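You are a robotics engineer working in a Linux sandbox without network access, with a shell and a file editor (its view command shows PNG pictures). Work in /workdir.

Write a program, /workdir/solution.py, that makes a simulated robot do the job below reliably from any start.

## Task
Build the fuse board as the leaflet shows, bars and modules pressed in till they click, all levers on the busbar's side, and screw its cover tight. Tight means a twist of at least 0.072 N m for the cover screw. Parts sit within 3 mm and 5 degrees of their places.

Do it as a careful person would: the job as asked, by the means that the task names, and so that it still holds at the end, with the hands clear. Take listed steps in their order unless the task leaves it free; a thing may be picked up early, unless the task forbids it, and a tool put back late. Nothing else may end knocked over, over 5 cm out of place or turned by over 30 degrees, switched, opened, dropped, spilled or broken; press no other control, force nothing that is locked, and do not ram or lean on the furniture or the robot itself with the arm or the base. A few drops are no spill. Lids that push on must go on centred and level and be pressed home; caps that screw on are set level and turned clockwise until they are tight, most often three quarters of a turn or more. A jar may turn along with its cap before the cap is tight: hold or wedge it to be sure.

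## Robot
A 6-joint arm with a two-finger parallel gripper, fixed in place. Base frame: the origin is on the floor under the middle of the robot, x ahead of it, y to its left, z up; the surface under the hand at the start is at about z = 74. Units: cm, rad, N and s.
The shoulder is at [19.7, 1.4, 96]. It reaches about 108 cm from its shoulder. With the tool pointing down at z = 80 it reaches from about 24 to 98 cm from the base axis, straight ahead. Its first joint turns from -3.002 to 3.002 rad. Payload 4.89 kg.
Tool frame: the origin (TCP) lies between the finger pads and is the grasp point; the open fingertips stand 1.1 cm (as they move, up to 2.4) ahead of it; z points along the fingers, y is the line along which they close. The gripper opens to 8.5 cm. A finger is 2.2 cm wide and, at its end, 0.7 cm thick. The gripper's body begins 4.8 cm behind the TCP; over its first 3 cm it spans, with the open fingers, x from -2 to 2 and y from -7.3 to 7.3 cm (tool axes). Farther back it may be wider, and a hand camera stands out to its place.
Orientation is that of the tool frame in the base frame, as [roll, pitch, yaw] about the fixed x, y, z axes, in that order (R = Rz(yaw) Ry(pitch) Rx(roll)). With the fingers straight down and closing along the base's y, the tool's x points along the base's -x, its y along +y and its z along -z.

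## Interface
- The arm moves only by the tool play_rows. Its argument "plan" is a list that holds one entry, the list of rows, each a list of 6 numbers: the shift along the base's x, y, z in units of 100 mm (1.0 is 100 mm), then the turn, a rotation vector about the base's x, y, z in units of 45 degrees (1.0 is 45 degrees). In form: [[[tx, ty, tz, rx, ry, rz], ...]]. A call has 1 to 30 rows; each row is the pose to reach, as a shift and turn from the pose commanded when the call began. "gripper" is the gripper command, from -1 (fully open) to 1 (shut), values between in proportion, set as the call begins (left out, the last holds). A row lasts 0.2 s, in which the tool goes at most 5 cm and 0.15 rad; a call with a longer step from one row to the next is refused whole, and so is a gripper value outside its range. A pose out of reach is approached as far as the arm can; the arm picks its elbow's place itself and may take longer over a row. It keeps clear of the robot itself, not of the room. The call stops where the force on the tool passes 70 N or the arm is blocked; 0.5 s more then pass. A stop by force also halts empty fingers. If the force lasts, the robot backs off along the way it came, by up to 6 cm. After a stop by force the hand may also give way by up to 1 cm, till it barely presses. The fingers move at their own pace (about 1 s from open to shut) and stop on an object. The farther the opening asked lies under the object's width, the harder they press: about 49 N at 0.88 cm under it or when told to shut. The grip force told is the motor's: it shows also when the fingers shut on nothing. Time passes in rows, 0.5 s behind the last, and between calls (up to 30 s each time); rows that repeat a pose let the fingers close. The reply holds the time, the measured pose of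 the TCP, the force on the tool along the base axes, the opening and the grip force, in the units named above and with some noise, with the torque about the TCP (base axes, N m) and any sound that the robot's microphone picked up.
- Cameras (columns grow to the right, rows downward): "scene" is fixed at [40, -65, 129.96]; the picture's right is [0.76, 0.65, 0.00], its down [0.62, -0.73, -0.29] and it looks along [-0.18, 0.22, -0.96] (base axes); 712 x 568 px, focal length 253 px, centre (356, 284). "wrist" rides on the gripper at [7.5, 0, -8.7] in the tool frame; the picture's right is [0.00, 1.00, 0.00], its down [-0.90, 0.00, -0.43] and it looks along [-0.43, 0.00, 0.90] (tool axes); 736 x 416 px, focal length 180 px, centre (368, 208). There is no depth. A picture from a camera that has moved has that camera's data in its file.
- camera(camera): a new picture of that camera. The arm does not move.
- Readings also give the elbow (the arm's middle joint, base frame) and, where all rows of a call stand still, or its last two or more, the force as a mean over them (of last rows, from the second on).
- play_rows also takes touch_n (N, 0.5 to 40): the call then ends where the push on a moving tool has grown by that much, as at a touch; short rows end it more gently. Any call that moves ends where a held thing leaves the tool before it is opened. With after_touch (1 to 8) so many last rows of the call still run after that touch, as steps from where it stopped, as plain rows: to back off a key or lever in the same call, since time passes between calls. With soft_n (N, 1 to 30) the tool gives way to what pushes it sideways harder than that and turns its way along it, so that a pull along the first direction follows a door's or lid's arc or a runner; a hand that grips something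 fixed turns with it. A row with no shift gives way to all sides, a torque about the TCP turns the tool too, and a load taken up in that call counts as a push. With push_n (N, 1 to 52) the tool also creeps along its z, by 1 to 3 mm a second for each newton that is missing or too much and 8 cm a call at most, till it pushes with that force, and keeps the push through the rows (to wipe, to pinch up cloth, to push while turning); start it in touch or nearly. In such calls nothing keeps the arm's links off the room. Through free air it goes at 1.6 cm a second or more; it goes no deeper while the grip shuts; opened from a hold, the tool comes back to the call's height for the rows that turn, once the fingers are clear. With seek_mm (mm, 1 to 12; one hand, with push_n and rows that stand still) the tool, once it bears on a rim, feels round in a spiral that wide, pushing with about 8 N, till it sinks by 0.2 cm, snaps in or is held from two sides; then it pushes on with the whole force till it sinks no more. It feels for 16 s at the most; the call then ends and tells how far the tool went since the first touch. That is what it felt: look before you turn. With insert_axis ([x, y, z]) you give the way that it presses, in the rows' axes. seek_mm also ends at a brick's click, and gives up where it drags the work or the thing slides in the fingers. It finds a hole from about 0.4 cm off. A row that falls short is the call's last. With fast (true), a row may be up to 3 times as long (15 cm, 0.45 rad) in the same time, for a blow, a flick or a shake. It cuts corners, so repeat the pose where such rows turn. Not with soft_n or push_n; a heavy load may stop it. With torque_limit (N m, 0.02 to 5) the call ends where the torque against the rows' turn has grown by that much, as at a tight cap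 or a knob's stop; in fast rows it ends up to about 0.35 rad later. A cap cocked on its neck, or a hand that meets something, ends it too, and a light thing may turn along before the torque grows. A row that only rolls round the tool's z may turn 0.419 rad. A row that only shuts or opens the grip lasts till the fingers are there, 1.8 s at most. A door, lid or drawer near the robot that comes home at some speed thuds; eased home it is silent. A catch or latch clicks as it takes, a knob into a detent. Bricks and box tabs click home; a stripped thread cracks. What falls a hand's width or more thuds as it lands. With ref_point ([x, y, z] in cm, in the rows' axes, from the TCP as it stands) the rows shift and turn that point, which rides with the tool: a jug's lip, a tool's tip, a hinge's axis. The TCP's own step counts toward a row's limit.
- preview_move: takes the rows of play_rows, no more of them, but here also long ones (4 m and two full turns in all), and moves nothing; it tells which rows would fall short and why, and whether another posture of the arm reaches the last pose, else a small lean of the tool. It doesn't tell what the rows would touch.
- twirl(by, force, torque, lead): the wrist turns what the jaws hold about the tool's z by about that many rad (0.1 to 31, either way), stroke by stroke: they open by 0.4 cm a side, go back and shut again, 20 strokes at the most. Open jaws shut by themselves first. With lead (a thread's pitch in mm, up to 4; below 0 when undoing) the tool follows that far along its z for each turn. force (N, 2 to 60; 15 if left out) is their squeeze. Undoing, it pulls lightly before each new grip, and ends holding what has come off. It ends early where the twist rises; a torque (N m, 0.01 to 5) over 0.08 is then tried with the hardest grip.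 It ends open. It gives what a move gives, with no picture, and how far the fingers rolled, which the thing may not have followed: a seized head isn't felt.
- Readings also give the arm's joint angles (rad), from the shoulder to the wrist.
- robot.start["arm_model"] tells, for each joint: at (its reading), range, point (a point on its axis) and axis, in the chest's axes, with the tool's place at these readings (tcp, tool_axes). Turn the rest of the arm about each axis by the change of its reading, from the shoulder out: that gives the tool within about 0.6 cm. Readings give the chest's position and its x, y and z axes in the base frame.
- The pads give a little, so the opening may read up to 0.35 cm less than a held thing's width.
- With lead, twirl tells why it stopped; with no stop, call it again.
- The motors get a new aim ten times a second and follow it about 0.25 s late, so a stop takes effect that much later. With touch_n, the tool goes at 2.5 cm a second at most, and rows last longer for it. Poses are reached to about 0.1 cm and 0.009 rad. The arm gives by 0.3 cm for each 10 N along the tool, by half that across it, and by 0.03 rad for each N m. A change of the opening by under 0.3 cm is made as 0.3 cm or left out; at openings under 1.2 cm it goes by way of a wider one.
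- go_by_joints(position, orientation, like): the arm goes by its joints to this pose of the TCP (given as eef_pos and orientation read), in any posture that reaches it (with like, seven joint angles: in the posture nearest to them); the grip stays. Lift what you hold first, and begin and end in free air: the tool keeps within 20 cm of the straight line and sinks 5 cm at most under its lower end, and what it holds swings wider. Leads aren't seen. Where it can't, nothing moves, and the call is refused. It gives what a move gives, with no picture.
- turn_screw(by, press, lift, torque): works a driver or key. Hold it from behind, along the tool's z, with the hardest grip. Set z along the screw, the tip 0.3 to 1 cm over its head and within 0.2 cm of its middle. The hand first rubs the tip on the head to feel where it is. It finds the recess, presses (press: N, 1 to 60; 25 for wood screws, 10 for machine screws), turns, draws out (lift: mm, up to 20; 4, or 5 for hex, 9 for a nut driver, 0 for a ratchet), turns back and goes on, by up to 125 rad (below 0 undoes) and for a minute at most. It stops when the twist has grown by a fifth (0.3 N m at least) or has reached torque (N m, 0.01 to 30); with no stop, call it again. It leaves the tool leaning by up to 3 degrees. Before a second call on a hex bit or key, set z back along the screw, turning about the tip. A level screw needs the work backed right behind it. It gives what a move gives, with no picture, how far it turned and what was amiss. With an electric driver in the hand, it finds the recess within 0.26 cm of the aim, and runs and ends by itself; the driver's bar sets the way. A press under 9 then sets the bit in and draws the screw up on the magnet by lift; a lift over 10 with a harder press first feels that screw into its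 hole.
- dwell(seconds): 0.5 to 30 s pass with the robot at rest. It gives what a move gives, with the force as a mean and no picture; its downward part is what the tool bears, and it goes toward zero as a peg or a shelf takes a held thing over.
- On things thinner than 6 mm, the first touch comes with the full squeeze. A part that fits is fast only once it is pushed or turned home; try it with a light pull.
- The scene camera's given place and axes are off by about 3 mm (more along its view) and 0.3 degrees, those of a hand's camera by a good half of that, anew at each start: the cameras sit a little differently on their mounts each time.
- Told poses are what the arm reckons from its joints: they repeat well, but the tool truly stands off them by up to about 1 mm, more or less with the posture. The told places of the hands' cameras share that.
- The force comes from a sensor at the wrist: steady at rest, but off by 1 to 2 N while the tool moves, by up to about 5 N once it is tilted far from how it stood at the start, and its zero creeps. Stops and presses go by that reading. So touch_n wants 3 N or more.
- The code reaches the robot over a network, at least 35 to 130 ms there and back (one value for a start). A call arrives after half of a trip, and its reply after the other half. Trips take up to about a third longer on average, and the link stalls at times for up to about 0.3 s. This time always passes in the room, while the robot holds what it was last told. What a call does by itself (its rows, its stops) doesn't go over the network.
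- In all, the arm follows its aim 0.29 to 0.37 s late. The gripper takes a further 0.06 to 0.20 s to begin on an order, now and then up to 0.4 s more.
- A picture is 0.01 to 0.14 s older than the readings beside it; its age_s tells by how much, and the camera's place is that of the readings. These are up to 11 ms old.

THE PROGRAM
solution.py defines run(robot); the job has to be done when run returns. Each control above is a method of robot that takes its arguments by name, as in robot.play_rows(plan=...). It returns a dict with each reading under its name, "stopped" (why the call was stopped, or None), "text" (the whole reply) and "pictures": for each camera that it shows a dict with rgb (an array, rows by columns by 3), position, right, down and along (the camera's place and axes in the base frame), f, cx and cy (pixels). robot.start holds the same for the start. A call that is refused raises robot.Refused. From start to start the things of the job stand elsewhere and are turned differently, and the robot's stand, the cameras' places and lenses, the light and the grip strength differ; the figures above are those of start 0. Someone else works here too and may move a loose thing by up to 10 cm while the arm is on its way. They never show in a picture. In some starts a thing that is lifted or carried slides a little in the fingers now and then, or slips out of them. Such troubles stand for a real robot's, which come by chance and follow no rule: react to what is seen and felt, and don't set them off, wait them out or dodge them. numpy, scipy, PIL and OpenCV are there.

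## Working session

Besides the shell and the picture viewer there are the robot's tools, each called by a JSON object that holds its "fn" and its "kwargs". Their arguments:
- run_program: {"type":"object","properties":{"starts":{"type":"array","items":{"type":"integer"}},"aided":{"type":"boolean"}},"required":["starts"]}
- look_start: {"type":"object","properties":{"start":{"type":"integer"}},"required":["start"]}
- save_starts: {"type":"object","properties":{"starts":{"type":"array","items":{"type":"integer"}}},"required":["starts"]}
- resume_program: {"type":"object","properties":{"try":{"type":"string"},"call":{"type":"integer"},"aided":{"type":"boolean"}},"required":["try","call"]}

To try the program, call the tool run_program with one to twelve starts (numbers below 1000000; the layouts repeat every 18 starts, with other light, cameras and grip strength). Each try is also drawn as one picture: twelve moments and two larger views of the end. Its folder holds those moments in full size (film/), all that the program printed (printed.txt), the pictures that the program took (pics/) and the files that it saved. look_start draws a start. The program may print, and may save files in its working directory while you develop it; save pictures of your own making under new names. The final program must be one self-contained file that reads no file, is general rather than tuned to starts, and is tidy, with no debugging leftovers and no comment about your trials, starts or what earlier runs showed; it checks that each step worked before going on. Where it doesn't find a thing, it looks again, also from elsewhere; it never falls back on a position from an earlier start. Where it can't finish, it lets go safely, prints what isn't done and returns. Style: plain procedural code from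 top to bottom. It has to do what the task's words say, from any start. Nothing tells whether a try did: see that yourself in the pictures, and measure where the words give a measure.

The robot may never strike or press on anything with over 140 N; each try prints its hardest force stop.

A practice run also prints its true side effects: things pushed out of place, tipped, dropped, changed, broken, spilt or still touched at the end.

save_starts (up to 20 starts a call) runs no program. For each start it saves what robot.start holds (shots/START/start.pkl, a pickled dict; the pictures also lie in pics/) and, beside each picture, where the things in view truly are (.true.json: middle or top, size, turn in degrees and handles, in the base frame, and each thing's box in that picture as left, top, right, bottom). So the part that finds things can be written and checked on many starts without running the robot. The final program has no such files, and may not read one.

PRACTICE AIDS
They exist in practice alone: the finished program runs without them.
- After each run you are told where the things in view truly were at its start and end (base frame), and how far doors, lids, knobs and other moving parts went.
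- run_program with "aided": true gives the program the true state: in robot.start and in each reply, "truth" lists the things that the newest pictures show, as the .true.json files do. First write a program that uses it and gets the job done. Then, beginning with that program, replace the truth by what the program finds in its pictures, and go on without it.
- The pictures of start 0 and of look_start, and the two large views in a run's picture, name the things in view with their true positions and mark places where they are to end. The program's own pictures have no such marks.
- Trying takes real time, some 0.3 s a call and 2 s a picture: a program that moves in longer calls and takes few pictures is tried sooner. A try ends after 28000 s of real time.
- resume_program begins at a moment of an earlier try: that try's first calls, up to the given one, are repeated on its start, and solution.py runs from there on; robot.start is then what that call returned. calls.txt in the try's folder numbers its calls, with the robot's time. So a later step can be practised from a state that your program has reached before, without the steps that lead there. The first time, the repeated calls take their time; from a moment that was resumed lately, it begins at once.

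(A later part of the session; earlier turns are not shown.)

```bash
cd /workdir && cat src/ee_stray.py
```

```text
# ---------------------------------------------------------------- finding things that have fallen

QUARTER_TURNS = Rotation.create_group("O").as_matrix()
SIGHT_LINES = np.array([unit(v) for v in np.indices((8, 8, 8)).reshape(3, -1).T - 3.5 if abs(v).max() > 3])
LOOKS_LIKE = {PALE: [PLAIN], STEEL: [PLAIN, STEEL], DULL: [PLAIN, STEEL], BRASS: [BRASS, WOOD, YELLOW, PLAIN], ORANGE: [ORANGE, RED]}
TONES = np.float32([[1, 0, 0.33], [-1, -1, 0.33], [0, 1, 0.33]])


def skin_of(kind, count=120):
    """Points on a thing's faces and on its edges, and how much each counts when the thing is seen along each of the sight lines."""
    rounded, dice = kind in (SCREW, DRIVER), world.dice
    boxes = kind.bulk if rounded else kind.boxes[kind.boxes[:, 3:6].min(1) > 0.05]
    areas = np.repeat(boxes[:, 3:6].prod(1, keepdims=True) / boxes[:, 3:6], 2)
    faces = dice.choice(len(areas), 30 * count, p=areas / areas.sum())
    normals = AXES[faces // 2 % 3] * (faces % 2 * 2 - 1)[:, None]
    points = boxes[faces // 6, :3] + boxes[faces // 6, 3:6] * np.where(normals, normals, dice.uniform(-1, 1, normals.shape))
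    bare = ~(abs((points + 0.01 * normals)[:, None] - boxes[:, :3]) < boxes[:, 3:6]).all(2).any(1)
    apart = np.linalg.norm(np.maximum(abs(points[:, None] - kind.boxes[:, :3]) - kind.boxes[:, 3:6] - 0.01, 0), axis=2)
    colours = kind.colours[::-1][apart[:, ::-1].argmin(1)]
    chance = bare / np.sqrt(np.bincount(colours)[colours])
    on, along = dice.choice(len(points), count, False, chance / chance.sum()), dice.permutation(len(kind.points))[:count]
    points, normals = np.vstack([points[on], kind.points[along]]), normals[on]
    shown = np.array([np.isinf(first_hit(points, np.tile(sight, (len(points), 1)), boxes, -0.03)[0]) for sight in SIGHT_LINES])
    if rounded:
        shown[:, count:] = True
        points[:, :2] *= abs(points[:, :2]).max(1, keepdims=True) / np.linalg.norm(points[:, :2], axis=1, keepdims=True)
    counts = shown * np.c_[np.maximum(SIGHT_LINES @ normals.T, 0) * 4, np.full((len(SIGHT_LINES), len(along)), count / len(along) / (1 + rounded))]
    return Record(kind=kind, points=np.float32(points - kind.middle), colours=colours[on], axes=kind.ways[along].argmax(1), counts=np.float32(counts / count))


def depth_in(view, others):
    """For each pixel, how far off the bench and the known things are, and whether it is the bare bench that should show."""
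    rows, columns = view.weight.shape
    eye, ways = eye_of(view)[:3, 3], rays(view, np.arange(0.5, columns, 2), np.arange(0.5, rows, 2)[:, None])
    depth, low = (eye[2] - world.bench) / np.maximum(-ways[..., 2], 0.01), arm.base[:2] - 150
    bare = sample(cv2.erode(footprints([world.outline], low, (300, 300), 1.0), None), (eye + depth[..., None] * ways)[..., :2] - low)
    for box in np.vstack([others, view.robot]):
        corners = apply(inverse(eye_of(view)), corners_of(box[None])[0])
        if corners[:, 2].max() > 1:
            pixels = (view.f * corners[:, :2] / np.maximum(corners[:, 2:], 0.5) + view.centre) / 2
            (left, top), (right, bottom) = np.int32(np.clip([pixels.min(0), pixels.max(0) + 2], 0, depth.shape[::-1]))
            part = np.s_[top:bottom, left:right]
            far = first_hit(eye, ways[part].reshape(-1, 3), box[None])[0].reshape(depth[part].shape)
            depth[part] = np.minimum(depth[part], far)
            bare[part] &= np.isinf(far)
    depth, bare = (cv2.resize(image, (columns, rows), interpolation=cv2.INTER_NEAREST) for image in (np.float32(depth), cv2.erode(bare, None)))
    return np.pad(np.where(view.weight > 0, depth, -np.inf)[1:-1, 1:-1], 1, constant_values=-np.inf), bare


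def edges_in(tones):
    """The strength of the edges in a picture, for each of eight directions."""
    across, down = (cv2.Sobel(tones, -1, *way) / 8 for way in ((1, 0), (0, 1)))
    xx, yy, xy = ((a * b).sum(2) for a, b in ((across, across), (down, down), (across, down)))
    strength, slant = np.sqrt(xx + yy), np.arctan2(2 * xy, xx - yy) / 2 + np.pi / 2
    return [strength * ramp(np.cos(2 * (slant - k * np.pi / 8)), 0.5, 0.85) for k in range(8)]


def clues_in(view, others, before=None):
    """What a view shows that isn't one of the known things, as areas and as edges. On the bare bench that is all but wood;
    elsewhere it is what has changed since an earlier view of the case, where a soft shadow counts for little."""
    depth, bare = depth_in(view, others)
    tones = np.log(cv2.GaussianBlur(view.rgb, (0, 0), 0.6) + 12) @ TONES
    news, edges = np.where(bare, view.shades[NOT_WOOD] / np.float32(255), bool(before)), edges_in(tones)
    if before:
        lens = np.array([[view.f, 0, view.centre[0]], [0, view.f, view.centre[1]], [0, 0, 1]])
        now, then = (lens @ (inverse(eye_of(v)) @ raised(T, 5))[:3, [0, 1, 3]] for v, T in ((view, world.case.pose), (before, before.case)))
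        old = cv2.warpPerspective(before.rgb, now @ np.linalg.inv(then), bare.shape[::-1], borderMode=cv2.BORDER_REPLICATE)
        old = np.log(cv2.GaussianBlur(old * np.median((view.rgb + 1) / (old + 1)), (0, 0), 0.6) + 12) @ TONES
        more, less = tones - cv2.dilate(old, None), cv2.erode(old, None) - tones
        edges = [edge - cv2.dilate(known, None) for edge, known in zip(edges, edges_in(old))]
        change = np.maximum.reduce([ramp(np.maximum(more, less)[..., :2].max(2), 0.05, 0.2), ramp(more[..., 2], 0.03, 0.15), ramp(less[..., 2], 0.08, 0.8)])
        news = news * change
    near = cv2.dilate(news, None, iterations=2) if not before else 1
    return Record(view=view, depth=depth, news=news, edges=[near * ramp(edge, 0.008, 0.04) for edge in edges])


def pixels_of(view, seen):
    """Row and column of points given in the camera's frame; those outside the picture go to its rim."""
    rows, columns = view.weight.shape
    scale = np.float32(view.f) / np.maximum(seen[..., 2], 1)
    return (np.clip(np.int32(seen[..., 1] * scale + np.float32(view.centre[1] + 0.5)), 0, rows - 1),
            np.clip(np.int32(seen[..., 0] * scale + np.float32(view.centre[0] + 0.5)), 0, columns - 1))


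def cast_votes(clue, skin, blur):
    """Sets out how much each pixel speaks for a face of each colour, and for an edge in each direction."""
    clue.votes = np.zeros((UNSEEN + 8, *clue.news.shape), np.float32)
    for colour in set(skin.colours):
        shades = [clue.view.shades[c] for c in LOOKS_LIKE.get(colour, [colour])]
        unnoticed = 0.4 if colour in (PALE, PLAIN) else 0.8 if skin.kind is DRIVER else 0.2
        clue.votes[colour] = (0.15 + 0.85 * np.max(shades, 0) / 255) * (unnoticed + (1 - unnoticed) * clue.news) - 0.5
    for k, edge in enumerate(clue.edges):
        clue.votes[UNSEEN + k] = 2.5 * np.minimum(cv2.GaussianBlur(edge, (0, 0), blur) * (1 + 0.4 * blur), 1) - 0.5


def merit(skin, turns, places, clues, filled):
    """For many poses of a thing at once, how much of its faces and edges the views bear out,
    less what would stick in known things, and less if nothing is under it."""
    turns, places = np.float32(turns), np.float32(places)
    points = skin.points @ turns.transpose(0, 2, 1) + places[:, None]
    cells = np.clip(np.int32((points - filled.low) / filled.grain), 0, np.int32(filled.cells.shape) - 1)
    inside, borne = (filled.cells[cells[..., 0], cells[..., 1], np.maximum(cells[..., 2] - down, 0)] for down in (0, 3))
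    total = -6.0 * inside.mean(1) - 0.12 * ~borne.any(1)
    for clue in clues:
        eye = np.float32(eye_of(clue.view))
        turns = rolled(skin.kind, turns, places - eye[:3, 3])
        middle, axes = (places - eye[:3, 3]) @ eye[:3, :3], eye[:3, :3].T @ turns
        seen = skin.points @ axes.transpose(0, 2, 1) + middle[:, None]
        ways = axes[:, :2] - middle[:, :2, None] / middle[:, 2:, None] * axes[:, 2:]
        slants = UNSEEN + np.int32(np.arctan2(ways[:, 1], ways[:, 0]) / np.pi * 8 + 8.5) % 8
        layers = np.hstack([np.tile(skin.colours, (len(turns), 1)), slants[:, skin.axes]])
        at, counts = pixels_of(clue.view, seen), skin.counts[(((eye[:3, 3] - places)[:, None] @ turns)[:, 0] @ SIGHT_LINES.T).argmax(1)]
        total += (counts * (seen[..., 2] < clue.depth[at] + 0.2) * clue.votes[(layers, *at)]).sum(1) / len(clues)
    return total


def filled_cells(others, low, high, grain=0.2):
    """A grid between two corners that tells where the bench and the known things are."""
    cells = np.zeros(np.int32((high - low) / grain), bool)
    cells[:, :, :int((world.bench - low[2]) / grain)] = True
    for box, reach in zip(others, extent(others)):
        first, last = np.clip(np.int32((box[:3] + [-reach, reach + grain] - low) / grain), 0, cells.shape)
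        spots = np.moveaxis(np.indices(last - first), 0, -1) * grain + low + (first + 0.5) * grain
        cells[first[0]:last[0], first[1]:last[1], first[2]:last[2]] |= (abs((spots - box[:3]) @ box[6:].reshape(3, 3)) < box[3:6] - 0.1).all(3)
    return Record(cells=cells, low=np.float32(low), grain=grain)


def likely_places(kind, clues, low, high, count):
    """Places between two corners, drawn by how clearly the views agree that something new is there."""
    places, total, seen_by = world.dice.uniform(low, high, (200000, 3)), 0, 1.0
    for clue in clues:
        seen = apply(inverse(eye_of(clue.view)), places)
        at = pixels_of(clue.view, seen)
        open_to_view = (seen[:, 2] > 1) & (seen[:, 2] < clue.depth[at])
        news = cv2.GaussianBlur(clue.news, (0, 0), min(0.25 * kind.radius, 1.2) * clue.view.f / 25)
        total, seen_by = total + open_to_view * (np.log(0.05 + news[at]) + 3), seen_by + open_to_view
    chance = np.exp(5 * total / seen_by)
    return places[world.dice.choice(len(places), count, p=chance / chance.sum())]


def rolled(kind, turns, sights=-UP):
    """The turns, those of a round thing rolled about its axis so that its y lies across the lines of sight."""
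    if kind not in (SCREW, DRIVER):
        return turns
    y = np.cross(turns[..., 2], sights + 1e-4).astype(turns.dtype)
    y /= np.linalg.norm(y, axis=-1, keepdims=True)
    return np.stack([np.cross(y, turns[..., 2]), y, turns[..., 2]], -1)


def any_pose(kind, guess, clues, low, high, others):
    """The pose between two corners, turned any way, that suits the clues best, and its score.
    Many poses are bettered by ever smaller random steps; some start from straight under the guess."""
    dice, skin, views = world.dice, skin_of(kind), [clue.view for clue in clues]
    filled = filled_cells(others, low - (kind.radius, kind.radius, 0.6), high + kind.radius)
    turns, places = Rotation.random(8000, random_state=dice).as_matrix(), likely_places(kind, clues, low, high, 8000)
    turns[:2000], places[:2000, :2] = guess[:3, :3], apply(guess, kind.middle)[:2] + dice.normal(0, 0.7, (2000, 2))
    places[:2000, 2] = dice.uniform(low[2], high[2], 2000)
    for count, rounds, size, blur in ((8000, 2, 1.0, 5), (2500, 8, 0.8, 4), (700, 25, 0.5, 3), (250, 50, 0.3, 2), (80, 60, 0.15, 1)):
        for clue in clues:
            cast_votes(clue, skin, blur)
        turns = rolled(kind, turns)
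        scores = merit(skin, turns, places, clues, filled)
        best = np.argsort(-scores)[:count]
        turns, places, scores = turns[best], places[best], scores[best]
        if count < 1000:
            turns[-72:], places[-72:], scores[-72:] = np.tile(turns[0] @ QUARTER_TURNS, (3, 1, 1)), places[0], -np.inf
        for _ in range(rounds):
            steps = dice.normal(0, size, (count, 6)) * dice.random((count, 1)) * (dice.random((count, 6)) < 0.6)
            new_turns = rolled(kind, turns @ rotation_matrix(steps[:, 3:] * min(0.7, 4 / kind.radius)))
            new_places = np.clip(places + 0.3 * min(kind.radius, 6) * (turns @ steps[:, :3, None])[..., 0], low, high)
            new_scores = merit(skin, new_turns, new_places, clues, filled)
            better = new_scores > scores
            turns[better], places[better], scores[better] = new_turns[better], new_places[better], new_scores[better]
    rated, tried = [], []
    for k in np.argsort(-scores):
        T = pose(turns[k], places[k]) @ pose(place=-kind.middle)
        if len(tried) < 8 and all(degrees_between(T, S) > 5 or distance(T, S) > 0.4 for S in tried):
            tried.append(T)
            T, share = (T, 0.5) if kind in (SCREW, DRIVER) else fit(kind, T, views, others, np.eye(6), (3.5, 2.5, 1.5, 1.5))
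            rated.append((merit(skin, T[None, :3, :3], apply(T, [kind.middle]), clues, filled)[0], share, T))
    score, share, T = max(rated, key=lambda r: r[0] + r[1])
    return right_way_up(T, views, others) if kind is ENTRY else T, score * share


def views_round(place, away=30):
    """Views of a place from four sides."""
    views = [look_from(vantage(place, away + more, lean, side, roll + turn) @ shift(away / 10)
                       for lean in (20, 10) for more in (0, 5) for turn in (0, 40, -40))
             for side, roll in ((45, 45), (-135, 45), (135, -45), (-45, -45))]
    return [view for view in views if view]


def picture_case():
    """Keeps views of the case as it is now, to tell later what has fallen into it."""
    set_opening(FULL_OPENING)
    views = views_round(world.case.pose[:3, 3])
    if not refit_case(views):
        locate(world.case)
        views = views_round(world.case.pose[:3, 3])
    for view in views:
        view.case = world.case.pose
    world.album = views


def is_twin(kind, T, views):
    """Whether the views show a module at T with the lever of another kind of the same shape."""
    points = apply(T, [(x, -0.96, 7.4) for x in (-0.4, 0, 0.4)])
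    for twins in ({MAIN_SWITCH: RED, LEAKAGE_SWITCH: YELLOW}, {ORANGE_BREAKER: ORANGE, BLUE_BREAKER: BLUE, GREEN_BREAKER: GREEN}):
        if kind in twins:
            shades = {k: sum(sample(view.shades[colour], project(view, points)).mean() for view in views) for k, colour in twins.items()}
            return max(shades.values()) > shades[kind] + 80
    return False


def take_as_found(thing, T):
    """Notes that a thing lies at T, more exactly where that is one of its rests. It is not believed where the fingers have twice
    found nothing, nor is a screw on the open bench, unless it stands on its head or a close look bears it out."""
    kind, place = thing.kind, apply(T, thing.kind.middle)
    rests = [rest for rest in kind.rests if abs(place[2] - world.bench - apply(rest, kind.middle)[2]) < 0.5]
    if any(kind is SCREW or np.allclose(abs(T[2, :3]), abs(rest[2, :3]), atol=0.14) for rest in rests) and confirm(thing, T):
        return True
    if kind is SCREW and T[2, 2] > -0.9 and gap(moved(T, kind.bulk), obstacles(thing)) > 0.6:
        return False
    if sum(np.linalg.norm(place - miss) < 0.5 * kind.radius for miss in world.misses) > 1:
        return False
    thing.pose = T
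    return True


def seek_any_pose(thing, clues, low, high, least):
    """Looks for a thing, however it lies, between two corners of the bench. Returns whether it was found.
    The screwdriver is too long to show whole in most views, so its likeliest spot is looked at anew."""
    kind, others = thing.kind, obstacles(thing)
    for _ in range(4):
        T, score = any_pose(kind, thing.pose, clues, np.r_[low, world.bench], np.r_[high, world.bench + 12], others)
        if kind is DRIVER and score > 0.03:
            place = apply(T, kind.middle)
            closer = [clues_in(view, obstacles(thing)) for view in views_round(place, 32)] or clues
            T, score = any_pose(kind, T, closer, np.r_[place[:2] - 8, world.bench], np.r_[place[:2] + 8, world.bench + 12], others)
        if score <= least:
            break
        if not is_twin(kind, T, [clue.view for clue in clues]) and take_as_found(thing, T):
            return True
        others = np.vstack([others, moved(T, kind.bulk)])
    return False


def seek_in_case(thing, least=0.13):
    """Takes the kept views of the case once more, and looks for the thing in what has changed."""
    case = world.case
    set_opening(FULL_OPENING)
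    for _ in range(2):
        known = case.pose
        pairs = [(look_from([known @ inverse(before.case) @ before.tool]), before) for before in world.album]
        pairs = [pair for pair in pairs if pair[0]]
        if not refit_case([view for view, _ in pairs]):
            confirm(case, known) or seek_nearby(case)
        if distance(known, case.pose) < 0.3 and degrees_between(known, case.pose) < 1:
            break
    clues = [clues_in(view, obstacles(thing), before) for view, before in pairs]
    return bool(clues) and seek_any_pose(thing, clues, case.pose[:2, 3] - 22, case.pose[:2, 3] + 22, least)


def seek_on_bench(thing, place, least=0.13):
    """Looks from all sides for a thing that lies near a place in any way."""
    views = views_round(np.r_[place[:2], world.bench])
    mark_gone(views, np.r_[place[:2], world.bench])
    clues = [clues_in(view, obstacles(thing)) for view in views]
    return bool(clues) and seek_any_pose(thing, clues, place[:2] - 16, place[:2] + 16, least)


def seek_odd_spots(thing):
    """Looks closely at the spots where the last views of the whole bench show something that is not known."""
    clues, (low, high) = [clues_in(view, obstacles(thing)) for view in world.views[1:]], bench_bounds(0)
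    places = likely_places(thing.kind, clues, np.r_[low, world.bench], np.r_[high, world.bench + 4], 400)
    for _ in range(4):
        if len(places):
            near = np.linalg.norm(places - places[:, None], axis=2) < 6
            place = places[near[near.sum(1).argmax()]].mean(0)
            if seek_on_bench(thing, place):
                return True
            places = places[np.linalg.norm(places - place, axis=1) > 14]
    return False


def find_again(thing):
    """Looks ever more widely for a thing that is not where it was. It stays off the list of things if it isn't found."""
    forget(thing)
    place = middle_of(thing)
    by_case = (abs(apply(inverse(world.case.pose), place)[:2]) < (20, 17)).all()
    found = (by_case and seek_in_case(thing) or seek_nearby(thing) or seek_on_bench(thing, place) or not by_case and seek_in_case(thing)
             or seek_everywhere(thing) or seek_odd_spots(thing) or seek_in_case(thing, 0.05))
    world.things, world.views, world.misses = world.things + [thing] * bool(found), [], world.misses * bool(found)
    return found
```

```bash
cd /workdir && cat src/h_fit.py && cat exp/trace.py exp/drv.py lg lr lt
```

```text
# ---------------------------------------------------------------- fitting the parts

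def step_of(kind, place, turns, rim, clicks=True, beside=0.0):
    """A part's place in the case, the turns about it that are as good, and how much higher the part rests when it misses its seat.
    Down to the height beside, it keeps a little off its neighbour."""
    return Record(kind=kind, site=shift(*place), turns=turns, rim=rim, clicks=clicks, beside=beside)


EITHER_WAY = (0, 180)
COVER_TOP, SCREW_X = 7.7, 11.7
STEPS = [step_of(BUSBAR, (-1.8, -6.42, 3.25), EITHER_WAY, 0.45),
         step_of(NEUTRAL_BAR, (5.6, 6.6, 3.25), EITHER_WAY, 0.45),
         step_of(EARTH_BAR, (-5.6, 6.6, 3.25), EITHER_WAY, 0.45),
         *[step_of(ENTRY, (x, 9.865, 4.0), EITHER_WAY, 2.9, clicks=False) for x in (6, -6)],
         *[step_of(kind, (x, 0, 2.5), [0], 0.54, beside=1.2) for kind, x in (
             (MAIN_SWITCH, 8.12), (LEAKAGE_SWITCH, 4.53), (ORANGE_BREAKER, 1.85), (ORANGE_BREAKER, 0.05), (BLUE_BREAKER, -1.75),
             (BLUE_BREAKER, -3.55), (GREEN_BREAKER, -5.35), (GREEN_BREAKER, -7.15))],
         step_of(BLANK, (-9.0, 0, 2.5), EITHER_WAY, 0.54, beside=2.6),
         step_of(COVER, (0, 0, 6.6), [0], 0.6, clicks=False),
         *[step_of(SCREW, (x, 0, COVER_TOP + 1.0), range(0, 360, 15), 0.6, clicks=False) for x in (SCREW_X, -SCREW_X)]]
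TAPS = sorted(((0.13 * (i + j % 2 / 2), 0.11 * j) for i in range(-4, 4) for j in range(-3, 4)), key=lambda o: np.hypot(*o))[:31]


def along_case(T, x, y=0.0):
    return shift(*world.case.pose[:3, :2] @ (x, y)) @ T


def tap(T, newtons):
    """Takes the held thing over the tool pose T and lowers it till it touches. Gives the height reached."""
    settle(raised(T, arm.aim[2, 3] - T[2, 3]))
    feel(raised(T, -0.6), newtons, 0.1)
    check_hold()
    return height_over(T)


def press(most, depth=0.8):
    """Grips hard and pushes down step by step, till it clicks or the force or the depth is reached, then eases off."""
    set_opening(0, 4)
    start, force = arm.at, arm.force[2]
    while arm.force[2] - force < most and height_over(start) > -depth and not clicked():
        if not play([raised(arm.aim, -0.2)] * 3):
            break
    glide(raised(arm.aim, max(0, height_over(arm.aim) - 0.05)), 0.3)


def clicked():
    return "snap" in arm.heard


def click_in(step, T):
    """Feels for the rim beside the seat, then for a spot where the part sinks under the rim, and presses it there."""
    newtons, start, presses = 9 if step.beside else 4, arm.aim, 0
    for x in (0, -0.1, 0.1, -0.2, 0.2):
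        rim = tap(along_case(T, x, 0.5), newtons)
        if rim < step.rim + 0.7:
            break
        glide(raised(arm.aim, start[2, 3] - arm.aim[2, 3]), 0.5)
    else:
        return False
    for dx, y in dict.fromkeys((dx * (not step.beside), y) for dx, y in TAPS):
        glide(raised(arm.aim, max(rim, step.rim) + 0.35 - height_over(T)), 0.5)
        height = tap(along_case(T, x + dx, y), newtons)
        if height < rim - 0.18:
            press(52)
            presses += 1
        if clicked() or presses == 3:
            break
        rim = max(rim, height) if height < step.rim + 0.3 else rim
    return clicked()


def slide_in(step, T):
    """Feels for a spot where the part sinks into its place, and makes sure that it is all the way down."""
    presses = 0
    if step.kind is not SCREW:
        set_opening(0, 4)
    for x, y in TAPS:
        if tap(along_case(T, x, y), 4) < step.rim and step.kind is not SCREW:
            press(15, height_over(T) + 0.6)
            presses += 1
        if height_over(T) < (-0.18 if step.kind is SCREW else 0.35):
            return True
        if presses == 5:
            break
        glide(raised(arm.aim, max(0.3, step.rim - height_over(T))), 0.5)
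    return False


def seat(step, T):
    """Lowers the held part towards the tool pose T and brings it home."""
    start = along_case(T, -0.25 * bool(step.beside))
    settle(raised(start, height_over(T)))
    if feel(raised(start, max(step.beside, step.rim + 1.0))):
        glide(raised(arm.aim, 0.4))
    if not (click_in if step.clicks else slide_in)(step, T):
        raise Trouble(f"the {step.kind.name} did not go into its place")


def head_height(step):
    """Feels with the fingertips how far the screw at this step's hole stands up from the cover."""
    heights = []
    set_opening(NEARLY_SHUT)
    for y in (5.5, 0):
        place = apply(world.case.pose, (step.site[0, 3], y, COVER_TOP))
        T = tool_down(place + fingertip(NEARLY_SHUT) * UP, heading(arm.base - place))
        travel(raised(T, 2))
        settle(raised(T, 2))
        feel(raised(T, -0.5), 3, 0.08)
        heights.append(height_over(T))
        glide(raised(T, 2), 0.5)
    glide(hover(arm.aim))
    return heights[1] - heights[0]


def screw_stands(step):
    return 0.15 < head_height(step) < 1.05


def sits_in(step, thing):
    """Whether a part lies in its seat already, as it may after a fall."""
    sites = [world.case.pose @ step.site @ spin(2, turn) for turn in step.turns]
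    return any(distance(thing.pose, T) < 0.35 and degrees_between(thing.pose, T) < 5 for T in sites)


def carry_in(step, thing):
    """Fetches a part and brings it home in its seat."""
    case = world.case
    transfer = fetch(thing, [case.pose @ step.site @ spin(2, turn) for turn in step.turns], True)
    site = inverse(case.pose) @ transfer.place
    travel(hover(transfer.place @ inverse(arm.grip)))
    view = look()
    check_grip(view)
    if not refit(case, view):
        raise Trouble("the case is no longer where it was seen")
    seat(step, case.pose @ site @ inverse(arm.grip))
    let_go(transfer.release)


def press_in(thing, grasp):
    """Presses home a part that lies in its seat."""
    pinch(thing, grasp)
    press(52)
    if not clicked():
        raise Trouble(f"the {thing.kind.name} did not click")
    let_go(grasp.opening)


def install(step):
    """Puts a part into its place in the case."""
    case, thing = world.case, thing_of(step.kind)
    if world.whim:
        locate(case)
    if step.clicks and sits_in(step, thing) and np.isfinite((grasp := best_pinch(thing, obstacles(thing))).cost):
        press_in(thing, grasp)
    else:
        carry_in(step, thing)
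    forget(thing)
    arm.heard = ""
    blocks = [(colour, bounds + step.site[:3, 3]) for colour, bounds in step.kind.blocks]
    case.kind = kind_of("case", case.kind.blocks + blocks, [UPRIGHT], CASE.grain)


def set_screw(step):
    """Stands a screw in its hole, which may take it out of the fingers. After a trouble, feels first whether one has dropped in."""
    def screws_at_hole():
        return [t for t in world.things if t.kind is SCREW and np.linalg.norm(middle_of(t) - apply(world.case.pose, step.site[:3, 3])) < 2]

    if world.whim:
        locate(world.case)
    if not world.whim or any(abs(t.pose[2, 2]) < 0.5 for t in screws_at_hole()) or not screw_stands(step):
        screw = thing_of(SCREW)
        try:
            carry_in(step, screw)
        except Trouble:
            if arm.held is not screw or still_held() or distance(arm.at @ arm.grip, world.case.pose @ step.site) > 0.7:
                raise
            let_go(1.4)
        forget(screw)
        if not screw_stands(step):
            raise Trouble("the screw does not stand in its hole")
    for screw in screws_at_hole():
        forget(screw)


import pickle, time, traceback, sys
LOG = Record(share=0, shares=[], n=0, truth=None, calls=0, file=open('log.txt','w'), t0=time.time(), depth=0)
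def log(*a): print(f"{LOG.calls:4d} {'  '*LOG.depth}", *a, file=LOG.file, flush=True)
def fmt(T): return f"{T[:3,3].round(2)} yaw {heading(T[:3,0]):.1f} up {T[2,:3].round(2)}"
def state(name):
    pickle.dump(dict(things=[(t.kind.name,t.pose,getattr(t,'score',1)) for t in world.things],outline=getattr(world,'outline',None),mount=world.mount['wrist'],tints=world.tints,bench=world.bench,
        base=arm.base,more=dict(home=world.home),calls=LOG.calls,blocks=world.case.kind.blocks if hasattr(world,'case') else None),open(name,'wb'))
def look(camera="wrist"):
    r = arm.robot.camera(camera=camera); p = r["pictures"][camera]; LOG.n += 1; LOG.calls += 1; LOG.truth = r.get('truth')
    d = {k: v for k, v in p.items() if k != 'rgb'}
    d.update(png=cv2.imencode('.png', p['rgb'])[1], cam=camera, at=arm.at, opening=arm.opening, load=arm.load, mount=world.mount['wrist'], truth=r.get('truth'),
             tints=world.tints, things=[(t.kind.name, t.pose) for t in world.things], held=arm.held and (arm.held.kind.name, arm.grip))
    pickle.dump(d, open(f'view_{LOG.n:03d}.pkl', 'wb'))
    world.view = view_of(camera, p); world.view.n = LOG.n
    return world.view
def err(kind,T):
    if not LOG.truth: return ''
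    c=apply(T,kind.middle if kind.name!='case' else CASE.middle); m=[q for q in LOG.truth if kind.name in q['name'] and (kind.name!='cover' or 'screw' not in q['name'])]
    if not m: return ''
    q=min(m,key=lambda q:np.linalg.norm(c-q['centre'])); return f"err {(c-q['centre']).round(2)} tyaw {q.get('yaw')} tilt {q.get('tilt')}"
_note=note
def note(reply):
    LOG.calls+=1; _note(reply)
    extra=[l for l in reply['text'].split('\n') if l.startswith('heard')]
    if getattr(LOG,'verbose',0) or extra or (reply.get('stopped') and 'as was asked' not in reply['stopped']) or 'out of reach' in reply['text']: log('   .',arm.at[:3,3].round(2),'F',arm.force,'w',arm.opening,reply.get('stopped'),extra)
def traced(name,show):
    f=globals()[name]
    def g(*a,**k):
        LOG.depth+=1
        try: r=f(*a,**k)
        except Trouble as e: LOG.depth-=1; log(name,'TROUBLE',e); raise
        LOG.depth-=1; s=show(r,*a,**k)
        if s: log(name,s)
        return r
    globals()[name]=g
_find=find
def find(kind,*a):
    r=_find(kind,*a); log('find',kind.name,[(round(float(s),2),T[:2,3].round(1).tolist()) for s,T in r]); return r
_fit=fit
def fit(*a,**k):
    r=_fit(*a,**k); LOG.share=round(float(r[1]),2); LOG.shares=getattr(LOG,'shares',[])[-30:]+[LOG.share]; return r
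traced('confirm',lambda r,t,T,*a: f"{t.kind.name} {r} view {LOG.n} {fmt(t.pose)} {err(t.kind,t.pose)}")
_refit=refit
def refit(t,v,*a):
    T=t.pose; r=_refit(t,v,*a); log('refit',t.kind.name,r,LOG.share,'view',LOG.n,'moved',(t.pose-T)[:2,3].round(2),round(degrees_between(t.pose,T),1),err(t.kind,t.pose)); return r
_check_grip=check_grip
def check_grip(v):
    g=arm.grip; _check_grip(v); log('grip',LOG.shares[-2:],'view',LOG.n,'changed',(apply(arm.grip,arm.held.kind.middle)-apply(g,arm.held.kind.middle)).round(2),round(degrees_between(arm.grip,g),1),err(arm.held.kind,arm.at@arm.grip))
_mark_gone=mark_gone
def mark_gone(v,p):
    LOG.shares=[]; _mark_gone(v,p); log('neighbours',LOG.shares[:14],[t.kind.name for t in world.gone] or '')
def tfmt(r): return r and f"last {r.last} w {r.grasp.width} back {(-r.grasp.pose[:3,2]).round(2)} open {r.opening:.1f}/{r.release:.1f} to {fmt(r.place)} q {joints_for(r.place@r.grasp.pose).round(1)}"
traced('plan',lambda r,t,*a,**k: f"{t.kind.name} {tfmt(r)}")
traced('pick',lambda r,t,g,o: f"{t.kind.name} w {arm.opening} grip {arm.reply['grip_force']}")
traced('put',lambda r,*a,**k: "done")
_feel=feel
def feel(T,*a):
    r=_feel(T,*a)
    if r and sys._getframe(1).f_code.co_name!='tap': log('  touch',round(height_over(T),2),'over aim; z',round(arm.at[2,3]-world.bench,2),'F',arm.force)
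    return r
traced('seat',lambda r,s,T: f"{s.kind.name} h {height_over(T):.2f} off {(world.case.pose[:3,:2].T@(arm.at-T)[:3,3]).round(2)}")
traced('press',lambda r,*a: f"{clicked()} z {arm.at[2,3]-world.bench:.2f}")
traced('tap',lambda r,T,*a: f"{r:.2f} at {apply(inverse(world.case.pose),apply(arm.at@arm.grip,(0,0,0))).round(2)} F {arm.force}")
traced('recover',lambda r: "done")
def after(r,*a):
    state(f'state_{LOG.calls-1:04d}.pkl'); return f"DONE {a[0].kind.name if a and hasattr(a[0],'kind') else ''} t {arm.reply['t']:.0f} real {time.time()-LOG.t0:.0f} cpu {time.process_time():.0f} mem {__import__('resource').getrusage(0).ru_maxrss//1000}"
traced('install',after); traced('set_screw',after); traced('survey',after)

def gfmt(): b=arm.grip[:3,2]; return f"tip {arm.grip[:3,3].round(2)} lean {np.degrees(np.arctan2(-b[0],-b[2])):.1f} len {driver_length():.2f} w {arm.opening} view {LOG.n}"
traced('find_tip',lambda r,*a: gfmt()); traced('swivel',lambda r,*a: gfmt())
traced('drive',lambda r,*a: 'done'); traced('tighten',lambda r,*a: after(r)); traced('put_back',lambda r,*a: after(r)); traced('head_height',lambda r,*a: f"{r:.2f}")
_note2=note
def note(reply):
    tq=getattr(arm,'reply',reply)['torque'][2]; _note2(reply)
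    if 'turned' in reply and arm.held: log(f"screw turned {reply['turned']} twist {reply['torque'][2]-tq:.2f} tip",apply(inverse(world.case.pose)@arm.at,arm.grip[:3,3]).round(2),reply['stopped'],f"real {time.time()-LOG.t0:.0f}")
_persist=persist
def persist(job,*d):
    n=[0]
    def job2(*d):
        n[0]+=1
        if time.time()-LOG.t0>getattr(LOG,"limit",8000) or getattr(LOG,'lost',0)>=2: raise SystemError('gave up (debug)')
        try: return job(*d)
        except Trouble as e: LOG.lost=getattr(LOG,'lost',0)+('was not found' in str(e)); raise
    return _persist(job2,*d)

def cfmt(t): return f"{apply(inverse(world.case.pose),middle_of(t)).round(1)} tilt {np.degrees(np.arccos(np.clip(t.pose[2,2],-1,1))):.0f}"
_clues_in=clues_in
def clues_in(v,o,b=None):
    c=_clues_in(v,o,b); c.ids=(getattr(v,'n',None),b and b.n,b and b.case); return c
_any_pose=any_pose
def any_pose(kind,guess,clues,low,high,others):
    T,s=_any_pose(kind,guess,clues,low,high,others); LOG.any=getattr(LOG,'any',0)+1
    pickle.dump(dict(kind=kind.name,guess=guess,ids=[c.ids for c in clues],low=low,high=high,others=others,T=T,score=s,case=world.case.pose),open(f'any_{LOG.any}.pkl','wb')); state(f'astate_{LOG.any}.pkl')
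    log('any',LOG.any,kind.name,'case' if clues[0].ids[1] else 'bench',len(clues),f'score {s:.2f}',cfmt(Record(kind=kind,pose=T)),err(kind,T)); return T,s
_refit_case=refit_case
def refit_case(views):
    T=world.case.pose; r=_refit_case(views); log('album',len(views),r,LOG.shares[-2:],'view',LOG.n,'moved',(world.case.pose-T)[:2,3].round(2),round(degrees_between(world.case.pose,T),1),err(world.case.kind,world.case.pose)); return r
traced('find_again',lambda r,t: f"{t.kind.name} {r} astray {astray(t)} {cfmt(t)}")
traced('pinch',lambda r,t,g: f"{t.kind.name} cost {g.cost:.1f} open {g.opening:.1f} lean {np.degrees(np.arccos(-g.tool[2,2])):.0f} h {height_over(g.tool):.2f} w {arm.opening}")
traced('nudge',lambda r,t,d: f"{t.kind.name} cost {d.cost:.1f} by {(world.case.pose[:3,:2].T@d.way[:3,3]).round(1)}")
traced('rescue',lambda r,t: f"{t.kind.name} done astray {astray(t)}"); traced('press_in',lambda r,*a:'done'); traced('seek_everywhere',lambda r,t: f"{t.kind.name} {r}")


def drop_driver(k):
    rng = np.random.default_rng(k + int(abs(world.case.pose[0, 3]) * 100))
    locate(world.case)
    fetch(thing_of(DRIVER), [raised(world.case.pose @ stand, 3) for stand in STANDS], True)
    x, y, h = rng.choice([-1, 1]) * rng.uniform(3, 12), rng.uniform(-7, 8), rng.uniform(2.7, 4.3)
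    travel(raised(over_cover(x * 0.7, y), h))
    log('DROP', round(x * .7, 1), round(y, 1), round(h, 1))
    set_opening(6, 4); play([arm.aim] * 10)
    recover()
    if not any(t.kind is DRIVER for t in world.things): raise SystemError('driver lost')


def clear_driver():
    locate(world.case)
    for _ in range(5):
        if astray(driver := thing_of(DRIVER)):
            rescue(driver)
            locate(driver)
    if astray(driver): raise Trouble('still astray')
    log('CLEARED')


def run(robot):
    begin(robot)
    jobs = [(survey,)]
    for step in STEPS[-3:]:
        jobs += [(picture_case,), (set_screw if step.kind is SCREW else install, step)]
    jobs += [(picture_case,), (tighten, STEPS[-2:]), (put_back,)]
    for k in range(3):
        jobs += [(picture_case,), (drop_driver, k), (clear_driver,)]
    jobs += [(put_back,)]
    while jobs and persist(*jobs[0]):
        print('did', jobs[0][0].__name__) if jobs[0][0] in (tighten, clear_driver) else 0
        del jobs[0]
    print('left', len(jobs))
LOG.limit = 3600
#!/bin/bash
# lg RUN FROM TO [width]
sed 's/  */ /g' runs/$1*/log.txt | awk -v a=${2:-0} -v b=${3:-99999} '$1>=a && $1<=b' | grep -v "^ *[0-9]* find \| neighbours \|put done" | awk '/ tap /{n++; if(n>6) next} !/ tap /{n=0} {print}' | cut -c1-${4:-160}
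#!/bin/bash
# lr RUN FROM TO [width]: only the trouble-related lines
sed 's/  */ /g' runs/$1*/log.txt | awk -v a=${2:-0} -v b=${3:-99999} '$1>=a && $1<=b' | grep -E "INJECT| any |find_again|pinch|nudge|rescue|press_in|TROUBLE|left the|DONE|seek_every|head_h|screw turned" | grep -vE "^ *[0-9]+ (rescue|seat|pick|drive|swivel) TROUBLE" | sed 's/lever breaker/lb/g; s/; the commanded.*//' | cut -c1-${4:-150}
#!/bin/bash
./lg $1 $2 $3 ${4:-150} | grep -v "neighbours\|album" | sed 's/\[ /[/g' | awk '{ if ($2=="tap" && $3!="TROUBLE") {printf "%s%s,%s] ", $3,$5,$6} else print }' | cut -c1-700
```

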